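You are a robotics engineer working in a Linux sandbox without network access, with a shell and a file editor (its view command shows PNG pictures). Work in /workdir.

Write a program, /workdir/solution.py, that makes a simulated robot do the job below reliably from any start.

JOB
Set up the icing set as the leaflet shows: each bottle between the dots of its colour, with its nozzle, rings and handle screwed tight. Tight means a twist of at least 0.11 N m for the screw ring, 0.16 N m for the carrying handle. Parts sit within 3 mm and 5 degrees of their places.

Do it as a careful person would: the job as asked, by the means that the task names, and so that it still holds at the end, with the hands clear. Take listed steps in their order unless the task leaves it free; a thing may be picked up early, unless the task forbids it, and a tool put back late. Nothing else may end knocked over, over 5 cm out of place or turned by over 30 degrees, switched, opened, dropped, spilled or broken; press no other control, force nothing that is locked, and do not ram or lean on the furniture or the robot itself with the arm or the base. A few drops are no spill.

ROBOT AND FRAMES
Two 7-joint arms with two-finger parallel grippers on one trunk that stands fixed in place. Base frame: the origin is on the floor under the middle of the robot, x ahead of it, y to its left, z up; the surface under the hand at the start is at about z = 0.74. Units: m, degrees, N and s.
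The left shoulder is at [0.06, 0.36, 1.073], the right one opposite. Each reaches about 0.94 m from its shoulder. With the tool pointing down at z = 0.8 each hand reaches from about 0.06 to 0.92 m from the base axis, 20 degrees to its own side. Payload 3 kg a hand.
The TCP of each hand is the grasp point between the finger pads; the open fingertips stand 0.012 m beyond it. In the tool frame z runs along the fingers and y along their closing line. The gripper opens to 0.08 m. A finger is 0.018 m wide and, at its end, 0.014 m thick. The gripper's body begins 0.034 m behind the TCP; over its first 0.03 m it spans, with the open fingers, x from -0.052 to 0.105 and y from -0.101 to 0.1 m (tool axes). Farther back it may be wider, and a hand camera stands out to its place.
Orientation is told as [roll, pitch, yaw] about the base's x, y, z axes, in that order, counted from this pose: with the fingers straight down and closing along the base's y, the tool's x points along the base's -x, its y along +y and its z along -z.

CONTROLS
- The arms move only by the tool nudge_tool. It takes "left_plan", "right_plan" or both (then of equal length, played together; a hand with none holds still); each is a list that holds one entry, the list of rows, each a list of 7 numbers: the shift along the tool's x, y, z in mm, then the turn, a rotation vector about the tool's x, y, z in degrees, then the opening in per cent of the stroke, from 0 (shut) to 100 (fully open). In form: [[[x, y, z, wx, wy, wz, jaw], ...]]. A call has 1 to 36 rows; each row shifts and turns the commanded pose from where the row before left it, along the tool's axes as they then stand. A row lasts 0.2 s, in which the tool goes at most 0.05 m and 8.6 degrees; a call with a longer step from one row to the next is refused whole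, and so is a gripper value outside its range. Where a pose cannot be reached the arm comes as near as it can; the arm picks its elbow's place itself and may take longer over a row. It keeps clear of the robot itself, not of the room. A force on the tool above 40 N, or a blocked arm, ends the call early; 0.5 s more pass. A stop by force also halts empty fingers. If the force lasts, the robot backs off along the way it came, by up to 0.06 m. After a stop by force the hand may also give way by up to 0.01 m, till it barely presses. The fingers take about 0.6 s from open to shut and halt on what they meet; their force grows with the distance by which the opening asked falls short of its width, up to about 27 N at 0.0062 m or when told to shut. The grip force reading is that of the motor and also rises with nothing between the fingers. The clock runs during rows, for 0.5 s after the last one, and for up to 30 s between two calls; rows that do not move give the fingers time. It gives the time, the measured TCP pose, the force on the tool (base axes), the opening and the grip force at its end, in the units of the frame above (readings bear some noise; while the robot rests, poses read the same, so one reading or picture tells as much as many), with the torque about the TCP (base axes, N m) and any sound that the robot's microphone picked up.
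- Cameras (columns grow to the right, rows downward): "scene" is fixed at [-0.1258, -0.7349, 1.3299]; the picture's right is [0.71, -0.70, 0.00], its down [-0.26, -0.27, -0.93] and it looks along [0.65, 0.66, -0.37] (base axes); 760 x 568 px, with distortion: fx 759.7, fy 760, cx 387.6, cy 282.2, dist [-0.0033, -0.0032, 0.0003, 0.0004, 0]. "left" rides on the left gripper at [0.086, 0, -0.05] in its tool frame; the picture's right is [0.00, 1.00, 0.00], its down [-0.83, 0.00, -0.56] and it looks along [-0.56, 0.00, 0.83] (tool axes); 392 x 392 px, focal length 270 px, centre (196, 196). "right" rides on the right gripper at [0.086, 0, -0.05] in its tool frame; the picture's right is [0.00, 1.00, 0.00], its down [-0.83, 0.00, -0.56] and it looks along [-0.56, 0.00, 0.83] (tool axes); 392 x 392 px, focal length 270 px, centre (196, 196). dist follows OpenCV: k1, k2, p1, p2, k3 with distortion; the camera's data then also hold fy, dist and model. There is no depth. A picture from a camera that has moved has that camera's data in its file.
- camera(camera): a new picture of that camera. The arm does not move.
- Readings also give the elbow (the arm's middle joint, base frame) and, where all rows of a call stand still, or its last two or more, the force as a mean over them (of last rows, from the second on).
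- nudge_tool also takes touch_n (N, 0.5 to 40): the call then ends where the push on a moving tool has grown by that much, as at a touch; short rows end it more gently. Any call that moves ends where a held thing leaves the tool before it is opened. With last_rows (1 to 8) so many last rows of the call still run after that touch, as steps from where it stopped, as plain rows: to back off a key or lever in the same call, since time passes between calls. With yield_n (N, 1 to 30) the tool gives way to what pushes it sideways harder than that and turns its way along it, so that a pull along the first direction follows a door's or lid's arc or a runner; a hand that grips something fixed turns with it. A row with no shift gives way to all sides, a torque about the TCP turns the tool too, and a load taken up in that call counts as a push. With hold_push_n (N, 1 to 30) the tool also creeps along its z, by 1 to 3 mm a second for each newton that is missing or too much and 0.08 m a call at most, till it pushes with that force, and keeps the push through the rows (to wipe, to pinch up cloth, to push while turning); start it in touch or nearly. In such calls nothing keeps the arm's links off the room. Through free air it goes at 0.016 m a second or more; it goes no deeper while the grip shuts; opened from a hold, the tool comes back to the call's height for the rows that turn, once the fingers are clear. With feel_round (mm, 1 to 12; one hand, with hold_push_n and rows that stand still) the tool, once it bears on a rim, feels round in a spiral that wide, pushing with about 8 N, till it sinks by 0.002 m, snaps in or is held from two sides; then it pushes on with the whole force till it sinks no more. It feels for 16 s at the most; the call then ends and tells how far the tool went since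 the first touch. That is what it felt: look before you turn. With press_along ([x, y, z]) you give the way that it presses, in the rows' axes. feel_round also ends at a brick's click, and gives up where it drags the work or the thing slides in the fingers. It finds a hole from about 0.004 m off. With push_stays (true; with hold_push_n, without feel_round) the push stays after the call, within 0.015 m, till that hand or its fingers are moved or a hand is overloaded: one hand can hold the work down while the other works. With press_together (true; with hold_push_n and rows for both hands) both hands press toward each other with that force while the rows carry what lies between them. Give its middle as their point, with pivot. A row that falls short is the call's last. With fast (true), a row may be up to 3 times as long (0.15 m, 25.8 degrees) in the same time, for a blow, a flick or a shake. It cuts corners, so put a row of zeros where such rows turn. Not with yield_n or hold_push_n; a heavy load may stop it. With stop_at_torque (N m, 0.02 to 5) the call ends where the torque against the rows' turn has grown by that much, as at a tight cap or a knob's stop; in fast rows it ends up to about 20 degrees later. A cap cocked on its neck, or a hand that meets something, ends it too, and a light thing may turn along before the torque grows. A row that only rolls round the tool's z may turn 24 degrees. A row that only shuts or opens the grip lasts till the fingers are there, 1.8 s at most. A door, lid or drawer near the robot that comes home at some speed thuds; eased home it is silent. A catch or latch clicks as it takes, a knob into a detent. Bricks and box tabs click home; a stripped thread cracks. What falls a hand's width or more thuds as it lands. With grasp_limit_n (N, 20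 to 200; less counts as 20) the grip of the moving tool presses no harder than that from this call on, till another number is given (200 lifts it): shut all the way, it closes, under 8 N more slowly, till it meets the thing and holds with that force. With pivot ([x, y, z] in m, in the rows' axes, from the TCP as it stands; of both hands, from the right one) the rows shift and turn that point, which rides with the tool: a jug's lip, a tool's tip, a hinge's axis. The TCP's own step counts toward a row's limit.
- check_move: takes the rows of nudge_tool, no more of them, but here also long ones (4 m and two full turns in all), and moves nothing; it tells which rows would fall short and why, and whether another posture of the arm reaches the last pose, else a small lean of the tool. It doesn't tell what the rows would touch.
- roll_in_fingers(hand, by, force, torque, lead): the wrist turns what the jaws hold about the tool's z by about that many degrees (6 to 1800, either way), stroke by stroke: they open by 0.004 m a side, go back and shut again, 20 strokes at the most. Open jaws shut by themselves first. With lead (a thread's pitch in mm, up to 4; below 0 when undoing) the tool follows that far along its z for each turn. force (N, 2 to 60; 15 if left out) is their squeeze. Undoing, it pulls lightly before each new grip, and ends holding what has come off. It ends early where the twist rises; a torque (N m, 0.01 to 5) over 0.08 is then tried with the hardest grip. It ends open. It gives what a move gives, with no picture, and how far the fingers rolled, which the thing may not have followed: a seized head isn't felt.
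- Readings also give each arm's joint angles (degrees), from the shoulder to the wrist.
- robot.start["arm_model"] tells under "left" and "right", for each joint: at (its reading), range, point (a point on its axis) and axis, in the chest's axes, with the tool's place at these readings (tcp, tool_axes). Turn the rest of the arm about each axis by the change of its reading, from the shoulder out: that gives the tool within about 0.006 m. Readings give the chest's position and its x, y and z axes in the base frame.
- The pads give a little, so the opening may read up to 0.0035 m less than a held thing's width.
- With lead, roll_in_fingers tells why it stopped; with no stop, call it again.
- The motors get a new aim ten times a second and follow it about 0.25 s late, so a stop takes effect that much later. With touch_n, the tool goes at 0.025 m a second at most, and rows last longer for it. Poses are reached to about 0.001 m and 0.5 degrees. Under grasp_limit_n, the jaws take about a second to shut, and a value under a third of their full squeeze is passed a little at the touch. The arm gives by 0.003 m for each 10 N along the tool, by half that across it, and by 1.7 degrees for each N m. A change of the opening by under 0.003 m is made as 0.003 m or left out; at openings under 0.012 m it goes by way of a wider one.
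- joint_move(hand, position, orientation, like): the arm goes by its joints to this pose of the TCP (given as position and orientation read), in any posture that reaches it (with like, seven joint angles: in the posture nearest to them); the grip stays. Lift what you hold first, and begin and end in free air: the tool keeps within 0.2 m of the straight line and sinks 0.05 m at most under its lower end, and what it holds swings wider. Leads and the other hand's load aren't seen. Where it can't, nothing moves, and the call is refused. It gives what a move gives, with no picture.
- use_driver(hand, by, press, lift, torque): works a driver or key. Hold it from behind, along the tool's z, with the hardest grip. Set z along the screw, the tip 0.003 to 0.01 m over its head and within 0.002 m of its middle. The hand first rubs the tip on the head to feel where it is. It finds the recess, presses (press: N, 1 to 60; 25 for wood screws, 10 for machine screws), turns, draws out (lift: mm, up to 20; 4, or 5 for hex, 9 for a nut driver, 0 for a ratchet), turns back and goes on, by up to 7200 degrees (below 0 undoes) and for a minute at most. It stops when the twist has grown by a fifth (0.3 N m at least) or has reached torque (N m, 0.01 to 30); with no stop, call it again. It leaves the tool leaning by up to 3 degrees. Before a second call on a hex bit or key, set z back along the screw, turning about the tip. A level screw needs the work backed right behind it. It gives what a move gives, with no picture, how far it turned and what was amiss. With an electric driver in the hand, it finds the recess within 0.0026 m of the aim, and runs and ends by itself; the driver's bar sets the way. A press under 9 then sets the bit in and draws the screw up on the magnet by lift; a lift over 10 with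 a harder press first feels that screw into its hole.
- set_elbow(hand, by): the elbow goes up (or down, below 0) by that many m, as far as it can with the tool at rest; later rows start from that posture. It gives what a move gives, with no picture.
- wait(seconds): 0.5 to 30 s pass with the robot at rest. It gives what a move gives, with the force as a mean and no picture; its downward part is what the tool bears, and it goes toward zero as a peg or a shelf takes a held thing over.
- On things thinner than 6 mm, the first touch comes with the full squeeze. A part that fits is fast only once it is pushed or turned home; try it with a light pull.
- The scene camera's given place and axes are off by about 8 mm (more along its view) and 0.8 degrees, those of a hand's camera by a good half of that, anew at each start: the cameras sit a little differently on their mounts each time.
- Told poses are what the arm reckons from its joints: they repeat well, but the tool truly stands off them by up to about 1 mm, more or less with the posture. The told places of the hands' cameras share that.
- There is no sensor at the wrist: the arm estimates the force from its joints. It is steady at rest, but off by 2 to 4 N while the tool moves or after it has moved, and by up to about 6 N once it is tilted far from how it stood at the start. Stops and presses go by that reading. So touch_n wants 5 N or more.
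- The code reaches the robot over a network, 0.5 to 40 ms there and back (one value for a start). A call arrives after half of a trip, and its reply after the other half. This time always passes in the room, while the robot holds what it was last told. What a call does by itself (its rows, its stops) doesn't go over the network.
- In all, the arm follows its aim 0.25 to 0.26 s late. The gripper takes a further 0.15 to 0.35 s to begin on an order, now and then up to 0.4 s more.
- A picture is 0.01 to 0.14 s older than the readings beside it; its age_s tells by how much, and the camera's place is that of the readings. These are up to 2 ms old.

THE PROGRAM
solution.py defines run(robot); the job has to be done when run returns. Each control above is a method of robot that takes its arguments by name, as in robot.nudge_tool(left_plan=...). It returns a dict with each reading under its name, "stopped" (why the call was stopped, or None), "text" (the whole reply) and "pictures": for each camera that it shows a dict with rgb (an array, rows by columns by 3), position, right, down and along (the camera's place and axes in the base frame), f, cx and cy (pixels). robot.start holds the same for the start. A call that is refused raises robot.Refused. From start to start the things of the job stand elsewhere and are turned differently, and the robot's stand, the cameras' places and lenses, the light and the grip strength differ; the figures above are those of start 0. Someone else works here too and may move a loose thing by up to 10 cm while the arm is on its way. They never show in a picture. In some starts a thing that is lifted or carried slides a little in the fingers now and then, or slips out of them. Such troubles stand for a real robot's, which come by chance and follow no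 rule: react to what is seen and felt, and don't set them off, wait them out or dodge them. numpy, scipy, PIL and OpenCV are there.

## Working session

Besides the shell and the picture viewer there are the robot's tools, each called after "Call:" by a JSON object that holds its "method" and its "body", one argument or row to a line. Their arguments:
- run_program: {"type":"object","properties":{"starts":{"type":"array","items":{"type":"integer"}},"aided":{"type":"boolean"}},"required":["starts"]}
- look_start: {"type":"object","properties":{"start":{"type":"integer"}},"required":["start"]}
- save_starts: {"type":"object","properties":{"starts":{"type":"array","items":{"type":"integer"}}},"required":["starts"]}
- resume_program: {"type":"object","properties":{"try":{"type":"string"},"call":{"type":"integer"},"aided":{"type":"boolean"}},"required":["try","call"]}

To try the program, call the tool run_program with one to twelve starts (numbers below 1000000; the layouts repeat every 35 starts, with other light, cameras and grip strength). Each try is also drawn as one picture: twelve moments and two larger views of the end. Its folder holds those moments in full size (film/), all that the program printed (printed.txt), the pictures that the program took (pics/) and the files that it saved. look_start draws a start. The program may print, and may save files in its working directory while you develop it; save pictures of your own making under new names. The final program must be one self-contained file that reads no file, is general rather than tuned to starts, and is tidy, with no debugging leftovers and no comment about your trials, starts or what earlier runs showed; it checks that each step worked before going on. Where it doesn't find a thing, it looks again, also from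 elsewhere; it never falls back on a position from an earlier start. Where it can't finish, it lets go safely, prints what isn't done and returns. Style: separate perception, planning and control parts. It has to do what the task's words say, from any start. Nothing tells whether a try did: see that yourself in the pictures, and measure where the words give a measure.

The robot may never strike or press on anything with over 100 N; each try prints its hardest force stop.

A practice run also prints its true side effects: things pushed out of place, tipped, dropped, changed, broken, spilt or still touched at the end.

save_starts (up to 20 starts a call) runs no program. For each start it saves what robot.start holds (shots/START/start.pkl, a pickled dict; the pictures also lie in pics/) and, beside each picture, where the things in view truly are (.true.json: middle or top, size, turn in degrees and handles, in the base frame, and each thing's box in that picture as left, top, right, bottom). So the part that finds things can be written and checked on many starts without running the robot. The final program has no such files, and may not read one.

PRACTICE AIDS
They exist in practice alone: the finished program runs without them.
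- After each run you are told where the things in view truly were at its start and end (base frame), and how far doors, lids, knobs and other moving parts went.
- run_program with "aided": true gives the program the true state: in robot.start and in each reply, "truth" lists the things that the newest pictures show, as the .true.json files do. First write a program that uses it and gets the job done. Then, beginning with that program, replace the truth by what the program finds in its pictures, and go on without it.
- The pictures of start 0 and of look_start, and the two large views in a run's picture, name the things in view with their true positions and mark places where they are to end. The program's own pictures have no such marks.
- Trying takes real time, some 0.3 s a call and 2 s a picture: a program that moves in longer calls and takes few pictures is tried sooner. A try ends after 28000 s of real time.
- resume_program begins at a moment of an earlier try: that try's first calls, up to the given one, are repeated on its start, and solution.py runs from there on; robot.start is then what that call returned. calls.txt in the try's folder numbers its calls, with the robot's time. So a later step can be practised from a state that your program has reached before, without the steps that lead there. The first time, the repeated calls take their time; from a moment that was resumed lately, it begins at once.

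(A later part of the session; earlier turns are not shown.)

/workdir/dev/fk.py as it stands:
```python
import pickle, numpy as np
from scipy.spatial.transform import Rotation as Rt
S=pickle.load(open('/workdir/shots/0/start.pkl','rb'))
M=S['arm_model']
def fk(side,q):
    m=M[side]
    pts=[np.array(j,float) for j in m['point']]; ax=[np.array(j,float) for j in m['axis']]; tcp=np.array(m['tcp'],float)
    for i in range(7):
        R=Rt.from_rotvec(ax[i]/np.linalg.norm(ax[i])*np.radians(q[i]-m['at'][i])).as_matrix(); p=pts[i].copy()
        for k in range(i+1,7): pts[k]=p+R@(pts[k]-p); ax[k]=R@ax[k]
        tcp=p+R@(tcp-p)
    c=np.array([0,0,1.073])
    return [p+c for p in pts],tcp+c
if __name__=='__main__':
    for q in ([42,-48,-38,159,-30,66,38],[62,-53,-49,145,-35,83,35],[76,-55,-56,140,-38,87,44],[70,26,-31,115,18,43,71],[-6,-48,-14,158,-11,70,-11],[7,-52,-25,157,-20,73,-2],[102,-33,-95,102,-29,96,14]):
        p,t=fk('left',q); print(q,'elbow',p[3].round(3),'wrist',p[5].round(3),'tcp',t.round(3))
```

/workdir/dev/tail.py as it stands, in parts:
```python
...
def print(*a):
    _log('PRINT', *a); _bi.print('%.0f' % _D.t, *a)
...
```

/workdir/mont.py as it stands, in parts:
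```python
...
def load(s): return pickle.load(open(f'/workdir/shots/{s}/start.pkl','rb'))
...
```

```bash
cd /workdir && ./S 38 | cut -c1-420; grep -l "Traceback" runs/038_*/log.txt; grep -h "hardest\|STOP" runs/038_start128/log.txt | grep -v TOUCH | head -3 | cut -c1-300
```

```text
## 038_start122
f.79/0(0,e2) f.81/0(0,e1) f.79/0(0,e1) f.85/0(0,e2) f.86/0(0,e2) f.80/0(0,e1) f.77/0(0,e1) f.81/0(0,e1) f.91/0(0,e1) f.89/0(0,e1) 
109.9 DROP green bottle 0.094 f.87/0(0,e1) f.87/0(0,e2) green bottle ok t2 56s 
166.1 DROP chocolate bottle 0.158 f.77/91(90,e2) f.81/89(90,e1) relay !208.1 the held thing left the tool f.82/89(90,e1) f.74/89(90,e1) relay elbow f.81/90(90,e1) f.71/89(90,e1) relay elbow chocolate bottle ok t3 182s 
347.3 DROP gold nozzle 0.201 f.67/57(78,e4) f.66/77(78,e1) relay f.58/104(104,e2) f.60/103(104,e2) relay hand_over elbow !522.9 the fingers did not close on the gold nozzle f.93/0(0,e1) f.91/0(0,e1) gold nozzle ok t3 224s 
573.5 DROP blue nozzle 0.254 f.91/0(0,e1) f.85/0(0,e2) blue nozzle ok t2 61s 
636.3 DROP silver nozzle 0.249 f.61/106(105,e1) f.55/104(105,e1) relay elbow hand_over elbow silver nozzle ok t2 146s elbow 
789.1 DROP ring 0.044 elbow f.92/0(0,e2) f.90/0(0,e2) ring pink ok t2 88s 
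877.2 DROP ring 0.228 f.41/161(0,e99) f.39/90(0,e115) f.74/88(90,e2) elbow f.69/91(90,e1) 
994.9 DROP ring 0.191 f.96/0(0,e2) f.87/0(0,e1) ring green ok t3 193s relay f.96/0(0,e2) f.88/0(0,e1) relay elbow 
1136.4 DROP handle 0.174 f.86/0(0,e1) f.82/0(0,e1) elbow handle ok t2 122s
## 038_start124
f.81/0(0,e1) f.90/0(0,e2) f.83/0(0,e1) f.85/0(0,e1) f.84/0(0,e0) f.77/0(0,e1) f.94/0(0,e1) f.91/0(0,e1) f.84/0(0,e1) f.83/0(0,e1) f.97/0(0,e1) f.90/0(0,e1) 
95.7 DROP green bottle 0.204 f.83/11(11,e1) f.85/11(11,e1) green bottle ok t2 64s 
179.6 DROP gold nozzle 0.201 f.67/106(105,e2) f.77/106(105,e1) relay hand_over elbow gold nozzle ok t2 123s 
303.5 DROP blue nozzle 0.201 f.79/111(105,e1) f.78/105(105,e1) elbow relay elbow f.77/106(105,e1) f.71/106(105,e1) relay hand_over elbow blue nozzle ok t2 206s 
511.0 DROP silver nozzle 0.159 f.30/105(105,e269) f.35/105(105,e231) elbow f.50/107(105,e546) elbow f.40/106(105,e617) f.61/104(105,e1) relay !631.8 the arm was blocked (forearm on something ou relay f.59/105(104,e1) f.60/106(104,e1) relay elbow hand_over elbow silver nozzle ok t3 300s elbow 
816.0 DROP ring 0.212 f.80/92(90,e1) f.75/91(90,e2) relay f.92/0(0,e1) f.84/0(0,e1) elbow ring pink ok t2 147s elbow 
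965.1 DROP ring 0.184 f.95/0(0,e1) f.88/0(0,e1) ring green ok t2 82s 
1037.7 DROP ring 0.212 f.93/0(0,e1) f.87/0(0,e1) elbow ring chocolate ok t2 81s 
1119.0 DROP handle 0.195 f.72/89(87,e1) f.59/88(87,e1) relay elbow handle ok t2 115s
## 038_start126
f.83/0(0,e1) f.84/0(0,e0) f.82/0(None,e0) f.96/0(0,e1) f.92/0(0,e1) f.88/0(0,e0) f.88/0(0,e1) f.00/0(0,e1) f.95/0(0,e1) 
121.6 DROP chocolate bottle 0.146 f.86/93(95,e0) f.82/94(95,e1) relay f.90/90(90,e1) f.82/90(90,e2) relay elbow chocolate bottle ok t2 144s elbow 
273.1 DROP gold nozzle 0.221 f.69/106(105,e1) f.79/105(105,e1) relay !341.1 the held thing left the tool f.72/107(105,e1) f.74/106(105,e1) relay hand_over elbow !447.8 the held thing left the tool f.66/108(105,e1) elbow f.68/108(105,e1) relay elbow hand_over elbow gold nozzle ok t4 315s 
583.2 DROP blue nozzle 0.218 f.86/106(105,e1) f.80/106(105,e1) relay hand_over blue nozzle ok t2 123s 
714.1 DROP silver nozzle 0.090 f.64/106(105,e2) f.69/106(105,e1) !745.7 no way was found to take the silver nozzle. f.45/110(105,e7) f.50/102(105,e1) f.70/106(105,e1) !797.5 no way was found to take the silver nozzle. f.49/107(105,e10) f.56/107(105,e1) f.70/106(105,e1) !850.1 no way was found to take the silver nozzle. f.57/101(105,e2) f.66/107(105,e1) silver nozzle FAILED t4 189s elbow 
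915.2 DROP ring 0.197 f.81/180(180,e2) f.76/176(180,e2) relay elbow hand_over elbow ring pink ok t2 170s ring chocolate skipped t0 0s relay 
1093.2 DROP handle 0.202 f.91/0(0,e1) f.93/0(0,e1) elbow handle ok t2 69s
## 038_start128
f.90/0(0,e1) f.88/0(0,e1) f.79/0(None,e0) f.87/0(0,e1) f.92/0(0,e0) f.92/0(0,e1) f.91/0(0,e1) f.84/0(0,e1) f.98/0(0,e1) f.89/0(0,e0) 
70.9 DROP pink bottle 0.092 f.89/90(90,e2) f.87/89(90,e1) relay f.93/90(90,e1) f.94/90(90,e1) relay elbow pink bottle ok t2 217s 
229.1 DROP green bottle 0.109 elbow f.83/0(0,e1) f.90/0(0,e1) green bottle ok t2 70s 
305.6 DROP chocolate bottle 0.249 f.33/91(45,e6) f.22/0(45,e33) f.38/95(45,e12) f.35/97(45,e9) f.75/44(45,e1) f.79/44(45,e0) chocolate bottle ok t2 169s 
476.7 DROP gold nozzle 0.168 f.77/107(105,e3) elbow f.73/105(105,e1) relay hand_over elbow gold nozzle ok t2 130s 
599.3 DROP blue nozzle 0.121 f.80/104(105,e2) f.77/105(105,e1) elbow relay !668.5 the force on the tool passed its limit at 40 put_aside elbow f.66/99(105,e2) f.77/105(105,e2) relay f.84/105(104,e1) f.80/103(104,e1) relay hand_over elbow !816.6 the held thing left the tool elbow f.80/105(105,e1) f.79/105(105,e1) relay hand_over elbow blue nozzle ok t4 339s elbow 
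953.3 DROP silver nozzle 0.221 elbow f.61/103(105,e2) f.54/105(105,e1) relay hand_over elbow silver nozzle ok t2 164s elbow 
1110.8 DROP ring 0.226 f.68/0(0,e1) f.87/0(0,e0) drag f.87/0(0,e1) f.85/0(0,e1) relay !1231.9 the held thing left the tool f.83/91(90,e2) f.79/91(90,e2) relay elbow f.92/0(0,e0) f.91/0(0,e1) ring pink ok t3 237s elbow 
1348.2 DROP ring 0.158 f.84/180(180,e2) f.75/176(180,e2) elbow relay hand_over elbow ring green ok t2 165s
## 038_start131
f.95/0(0,e2) f.85/0(0,e2) f.76/0(0,e1) f.74/0(0,e1) f.60/94(94,e2) f.89/0(0,e1) f.88/0(0,e1) f.85/0(0,e1) f.87/0(0,e1) f.92/0(0,e2) f.88/0(0,e2) 
104.2 DROP green bottle 0.197 f.81/0(0,e0) f.82/0(0,e1) green bottle ok t2 62s elbow 
193.8 DROP gold nozzle 0.247 f.60/0(0,e1) elbow f.76/0(0,e1) drag f.70/105(105,e3) f.74/104(105,e0) relay elbow f.73/106(104,e2) elbow f.75/105(104,e2) relay elbow hand_over elbow gold nozzle ok t2 294s 
481.1 DROP blue nozzle 0.106 f.82/0(0,e1) f.75/0(0,e1) blue nozzle ok t2 58s elbow 
566.4 DROP ring 0.190 f.73/92(90,e2) f.68/91(90,e1) relay elbow f.84/180(180,e2) f.75/176(180,e2) relay hand_over ring pink ok t2 208s 
774.6 DROP ring 0.203 elbow f.75/0(0,e1) f.73/0(0,e1) ring green ok t2 95s relay 
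873.4 DROP ring 0.102 f.90/0(0,e1) f.85/0(0,e1) elbow ring chocolate ok t2 73s f.72/94(94,e1) relay 
966.4 DROP handle 0.153 f.68/87(87,e2) f.67/87(87,e2) relay elbow handle ok t2 136s
## 038_start133
f.92/1(0,e2) f.73/0(0,e1) f.83/0(0,e1) f.82/0(0,e1) f.95/0(0,e2) f.94/0(0,e1) f.84/0(0,e2) f.77/0(0,e1) f.90/0(0,e2) f.98/0(0,e2) f.89/0(0,e2) 
72.5 DROP pink bottle 0.229 f.85/8(8,e0) f.92/8(8,e0) pink bottle ok t2 122s 
136.8 DROP green bottle 0.217 f.55/90(90,e15) f.83/90(90,e1) relay green bottle ok t2 104s elbow 
246.6 DROP chocolate bottle 0.242 f.82/0(0,e1) f.89/0(0,e1) chocolate bottle ok t2 70s 
337.4 DROP blue nozzle 0.126 f.86/105(105,e2) f.78/104(105,e2) relay elbow 
407.1 DROP ring 0.098 f.93/0(0,e2) elbow f.89/0(0,e1) relay hand_over blue nozzle ok t3 196s 
537.7 DROP silver nozzle 0.250 f.55/100(105,e2) f.60/105(105,e2) relay 
622.9 DROP ring 0.211 f.93/0(0,e2) f.89/0(0,e2) relay f.62/106(105,e1) f.64/106(105,e2) relay hand_over elbow silver nozzle ok t3 294s relay elbow 
950.9 DROP handle 0.219 f.59/87(90,e4) f.73/90(90,e2) relay handle ok t2 114s
## 038_start135
f.88/0(0,e1) f.84/0(0,e1) f.81/0(0,e1) f.76/0(0,e1) f.84/0(0,e1) f.92/0(0,e1) f.88/0(0,e1) f.81/0(0,e0) f.82/0(0,e1) f.96/0(0,e1) f.92/0(0,e1) 
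141.6 DROP gold nozzle 0.247 f.67/107(105,e1) f.76/105(105,e0) relay elbow hand_over elbow gold nozzle ok t2 140s 
276.8 DROP blue nozzle 0.142 f.81/106(105,e1) f.80/105(105,e1) elbow drag elbow f.73/107(104,e0) f.80/106(104,e1) relay hand_over elbow blue nozzle ok t2 212s elbow 
554.5 DROP ring 0.090 elbow f.86/0(0,e1) f.90/0(0,e1) ring green ok t2 68s 
651.6 DROP handle 0.067 f.73/10(10,e1) f.72/10(10,e1) handle ok t2 92s
## 038_start137
f.81/1(0,e1) f.83/0(0,e1) f.76/0(0,e1) f.81/0(0,e1) f.91/0(0,e1) f.90/0(0,e0) f.82/0(0,e1) f.90/0(0,e2) f.99/0(0,e1) f.86/0(0,e1) 
73.4 DROP pink bottle 0.185 f.83/90(90,e1) f.83/90(90,e0) relay elbow pink bottle ok t2 164s 
226.6 DROP chocolate bottle 0.128 f.73/0(0,e1) f.87/0(0,e1) chocolate bottle ok t2 65s 
294.6 DROP gold nozzle 0.051 f.70/107(105,e1) f.81/107(105,e1) relay elbow hand_over gold nozzle ok t2 144s 
434.2 DROP blue nozzle 0.223 f.86/106(105,e2) f.78/106(105,e2) relay hand_over elbow blue nozzle ok t2 113s elbow !596.6 the fingers did not close on the ring. elbow f.92/0(0,e1) f.86/0(0,e1) 
644.7 DROP ring 0.212 elbow f.80/180(180,e2) f.71/180(180,e2) relay hand_over elbow ring pink ok t3 225s 
876.1 DROP handle 0.098 f.66/94(94,e1) f.64/94(94,e1) relay handle ok t2 124s
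 668.5   #367 nudge l 15 {'touch_n': 6} [0.4005, 0.0396, 0.7531] [0.0, -2.0, -90.0] F [-0.1, -0.1, 1.2] op 0.0162 j11,31,24,139,-43,16,-16  STOP stopped in row 15 (left hand): the force on the tool passed its limit at 40 N (the readings are from after the stop); the commanded pose is now the measure
 669.2   #368 nudge l 1  [0.4005, 0.0395, 0.7531] [0.0, -2.0, -90.0] F [-0.4, -0.2, 0.6] op 0.0162 j11,31,24,139,-43,16,-16   {'stops so far': '1, the hardest at 40 N'}
 670.6   #369 nudge l 4  [0.4003, 0.0395, 0.803] [0.0, -2.0, -90.0] F [-0.7, -0.3, -0.7] op 0.0162 j3,23,34,142,-34,20,-23   {'stops so far': '1, the hardest at 40 N'}
```

```bash
cd /workdir && grep -v "refit\|caddy sup\|DUMP\| view " runs/038_start124/log.txt | awk '$1>=600 && $1<=645' | sed -e "s/'//g" -e 's/, /,/g' -e 's/  */ /g' -e 's/\.0\([],]\)/\1/g' | cut -c1-330 | tail -22; echo; ./J 38 128 645 672 200; grep -c DROP runs/038_*/log.txt | awk -F: '{s+=$2} END{print s}'
```

```text
 606.6 == seat_nozzle chocolate
 606.6 handover silver nozzle 3.3s None
 606.6 plan silver nozzle 1.8s (right,cost 3.03,[0.0208,-82,0.028,0.009],[0.852,-0.273,0.757],[0.68,-28.84,41.12,-98.34],[0.4,-0.136,0.761],[0.4,-33.63,35.71,-21.73])
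 606.6 handover silver nozzle 9.9s (left,cost 0.86,[0.003,129,0.037,0.004],[0.44,-0.1,0.98],[0,-0.77,0.64],[0.56,-82.97,103.48,-80.62],[0.34,73.02,48.7,-155.26])
 606.6 -- relay silver nozzle
 606.6 -- take silver nozzle
 623.8 #352 nudge r 7 [0.8311,-0.2614,0.8555] [-7,-2,32] F [0.5,0.9,0.9] op 0.05 j20,56,-18,68,10,54,-27 
 625.7 #353 nudge r 7 [0.8278,-0.2533,0.853] [-12,10,81] F [0.6,-0.7,1.1] op 0.05 j20,53,-14,75,-2,45,-68 
 627.6 #354 nudge r 7 [0.8263,-0.2448,0.85] [-2,22,127] F [-1.6,0,1.2] op 0.05 j19,52,-10,77,-17,42,-103 
 629.0 #356 nudge r 3 [0.8418,-0.2626,0.7957] [-2,21,128] F [0.4,0.3,1.4] op 0.0281 j16,60,-9,70,-17,40,-104 
 631.8 #357 nudge r 16 {touch_n: 12} [0.8554,-0.2678,0.7843] [-3,22,128] F [-0.5,0.3,-0.1] op 0.0281 j14,64,-8,65,-16,40,-105 STOP stopped in row 12 (right hand): the arm was blocked (forearm on something outside); the commanded pose is now the measured one {the right forearm leant on something,up to 42 N: ,hardest press of base
 631.8 PRINT Setback: stopped in row 12 (right hand): the arm was blocked (forearm on something outside); the commanded pose is now the measured one.
 632.5 #358 nudge r 1 [0.8553,-0.2679,0.7843] [-3,22,128] F [-0.6,0.3,0] op 0.0281 j14,64,-8,65,-16,40,-105 {the right forearm leant on something,up to 6 N: ,hardest press of base,trunk or arm so far: 42 N,stops so far: 1}
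 633.9 #359 nudge r 4 [0.8277,-0.2426,0.8746] [-3,22,128] F [-0.4,0.4,1.1] op 0.0281 j17,49,-8,78,-18,43,-104 {the right forearm leant on something,up to 6 N: ,hardest press of base,trunk or arm so far: 42 N,stops so far: 1}
 633.9 == seat_nozzle chocolate
 633.9 handover silver nozzle 0.9s None
 633.9 plan silver nozzle 0.9s (right,cost 3.12,[0.02,-94,0.028,0.009],[0.853,-0.275,0.758],[0.7,-9.34,49.78,-115.73],[0.402,-0.139,0.761],[0.39,-8.45,30.23,-46.81])
 633.9 handover silver nozzle 8.3s (left,cost 0.86,[0.003,129,0.037,0.004],[0.44,-0.1,0.98],[0,-0.77,0.64],[0.56,-82.97,103.48,-80.62],[0.34,73.02,48.7,-155.26])
 633.9 -- relay silver nozzle
 633.9 -- take silver nozzle
 642.5 #360 nudge r 4 [0.8398,-0.2646,0.8553] [-1,9,128] F [-0.6,0.4,0.2] op 0.05 j8,56,-0,66,-9,53,-115 {hardest press of base,trunk or arm so far: 42 N,stops so far: 1}
 643.9 #362 nudge r 3 [0.8487,-0.2698,0.7977] [-0,9,128] F [0.2,-0.1,1] op 0.0281 j8,65,-0,58,-9,53,-115 {hardest press of base,trunk or arm so far: 42 N,stops so far: 1}

 650.3 #356 nudge l 6 [0.6114,0.0394,0.9116] [1,3,-30] op 0.05 j12,29,20,104,-14,52,9 
 652.2 #357 nudge l 6 [0.6354,-0.116,0.8561] [-1,2,7] op 0.05 j29,52,14,73,-12,57,52 
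 653.7 #359 nudge l 3 [0.6386,-0.1159,0.7945] [-1,5,6] op 0.0279 j29,60,15,67,-10,58,48 
 657.2 #360 nudge l 15 {touch_n: 12} [0.6347,-0.1172,0.7538] [-1,5,6] op 0.0281 j30,64,14,65,-10,55,49 
 658.4 #361 nudge l 1 [0.6352,-0.1163,0.7536] [-0,5,6] op 0.0162 j30,64,14,65,-11,55,49 
 659.5 #362 nudge l 3 [0.6344,-0.1177,0.7812] [-1,5,6] op 0.0162 j29,61,14,67,-10,57,49 
 659.5 == set_down
 661.9 #363 nudge l 9 [0.5098,-0.0338,0.7897] [-2,1,-45] op 0.0162 j16,38,25,114,-23,34,11 
 664.0 #364 nudge l 8 [0.4001,0.0402,0.7969] [0,-0,-90] op 0.0162 j5,24,33,141,-36,22,-21 
 664.0 TRUE blue leaf nozzle [0.4,0.04,0.793] yaw -180.0 tilt 110 was [0.635,-0.117,0.749]
 664.0 held blue nozzle 88 sup 0.57 base moved [0.3,-0.1,-0.3] turn [0,1.8,-0.2] at [0.4,0.0398,0.7937] tilt 104.2 err [-0,-0.2,0.7] tilt 110
 664.9 #366 nudge l 1 [0.3999,0.0398,0.791] [0,-2,-90] op 0.0162 j4,25,32,141,-37,19,-21 
 668.5 #367 nudge l 15 {touch_n: 6} [0.4005,0.0396,0.7531] [0,-2,-90] op 0.0162 j11,31,24,139,-43,16,-16 STOP stopped in row 15 (left hand): the force on the tool passed its limit at 40 N (the reading
 668.5 PRINT Setback: stopped in row 15 (left hand): the force on the tool passed its limit at 40 N (the readings are from after the stop); the commanded pose is now the measured one.
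 669.2 #368 nudge l 1 [0.4005,0.0395,0.7531] [0,-2,-90] op 0.0162 j11,31,24,139,-43,16,-16 {stops so far: 1,the hardest at 40 N}
 669.2 -- put_aside
 670.6 #369 nudge l 4 [0.4003,0.0395,0.803] [0,-2,-90] op 0.0162 j3,23,34,142,-34,20,-23 {stops so far: 1,the hardest at 40 N}
 670.6 == set_down
56
```

```bash
cd /workdir && ls runs/038_start124/film | tr '\n' ' '; cd dev && python - <<'E'
from fk import fk
for q in ([14,64,-8,65,-16,40,-105],[8,72,0,52,-9,52,-115]):
    p,t=fk('right',q); print([x.round(3).tolist() for x in p[3:]],t.round(3))
import pickle,glob,numpy as np
d=pickle.load(open(sorted(glob.glob('/workdir/runs/038_start124/scene*.pkl'))[20],'rb')); print(d['table'].min(0),d['table'].max(0))
E
cd ..; python - <<'E'
import cv2,glob,numpy as np,json
fs=sorted(glob.glob('/workdir/runs/038_start124/film/*.png')); ims=[cv2.imread(f) for f in fs]
print(ims[0].shape, json.load(open('/workdir/runs/038_start124/pics/000_scene.json'))['position'])
cv2.imwrite('/workdir/view/a.png',np.hstack([ims[0],ims[6]]))
E
```

```text
00_0s.png 01_35s.png 02_91s.png 03_135s.png 04_193s.png 05_275s.png 06_426s.png 07_595s.png 08_739s.png 09_865s.png 10_1064s.png 11_1225s.png [[0.373, -0.294, 1.138], [0.722, -0.252, 0.963], [0.722, -0.252, 0.963], [0.83, -0.243, 0.876]] [ 0.856 -0.269  0.783]
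[[0.383, -0.315, 1.092], [0.744, -0.264, 0.946], [0.744, -0.264, 0.946], [0.839, -0.255, 0.846]] [ 0.848 -0.266  0.747]
[ 0.2   -0.404] [0.986 0.778]
(400, 640, 3) [0.246, 0.2298, 1.8063]
```

View /workdir/view/a.png

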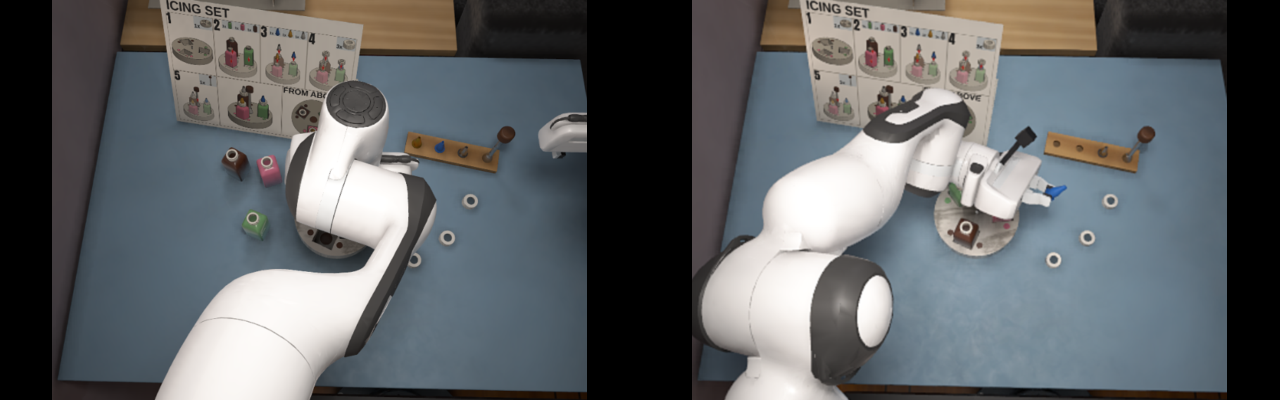

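```bash
cd /workdir && cp final_v10.py solution.py && wc -l src/* && cat build.sh && ./build.sh final && diff final_v10.py solution.py; cp final_v10.py solution.py
```

```text
   140 src/p0_head.py
   122 src/p1_view.py
   115 src/p2_shapes.py
    74 src/p3_fit.py
   125 src/p4_caddy.py
   475 src/p5_find.py
   532 src/p6_plan.py
   768 src/p7_ctrl.py
  2351 total
#!/bin/bash
cd /workdir; cat src/p*.py > solution.py
if [ "$1" != final ]; then cat dev/tail.py >> solution.py; [ -n "$1" ] && cat dev/$1 >> solution.py; fi
python -c "compile(open('/workdir/solution.py').read(),'s','exec')" && wc -l solution.py
2351 solution.py
2323a2324
>         """Runs some actions. Any failure counts as a setback, so that the hands can always be freed afterward."""
2328c2329
<         except (Setback, self.robot.Refused) as setback:
---
>         except Exception as setback:
```

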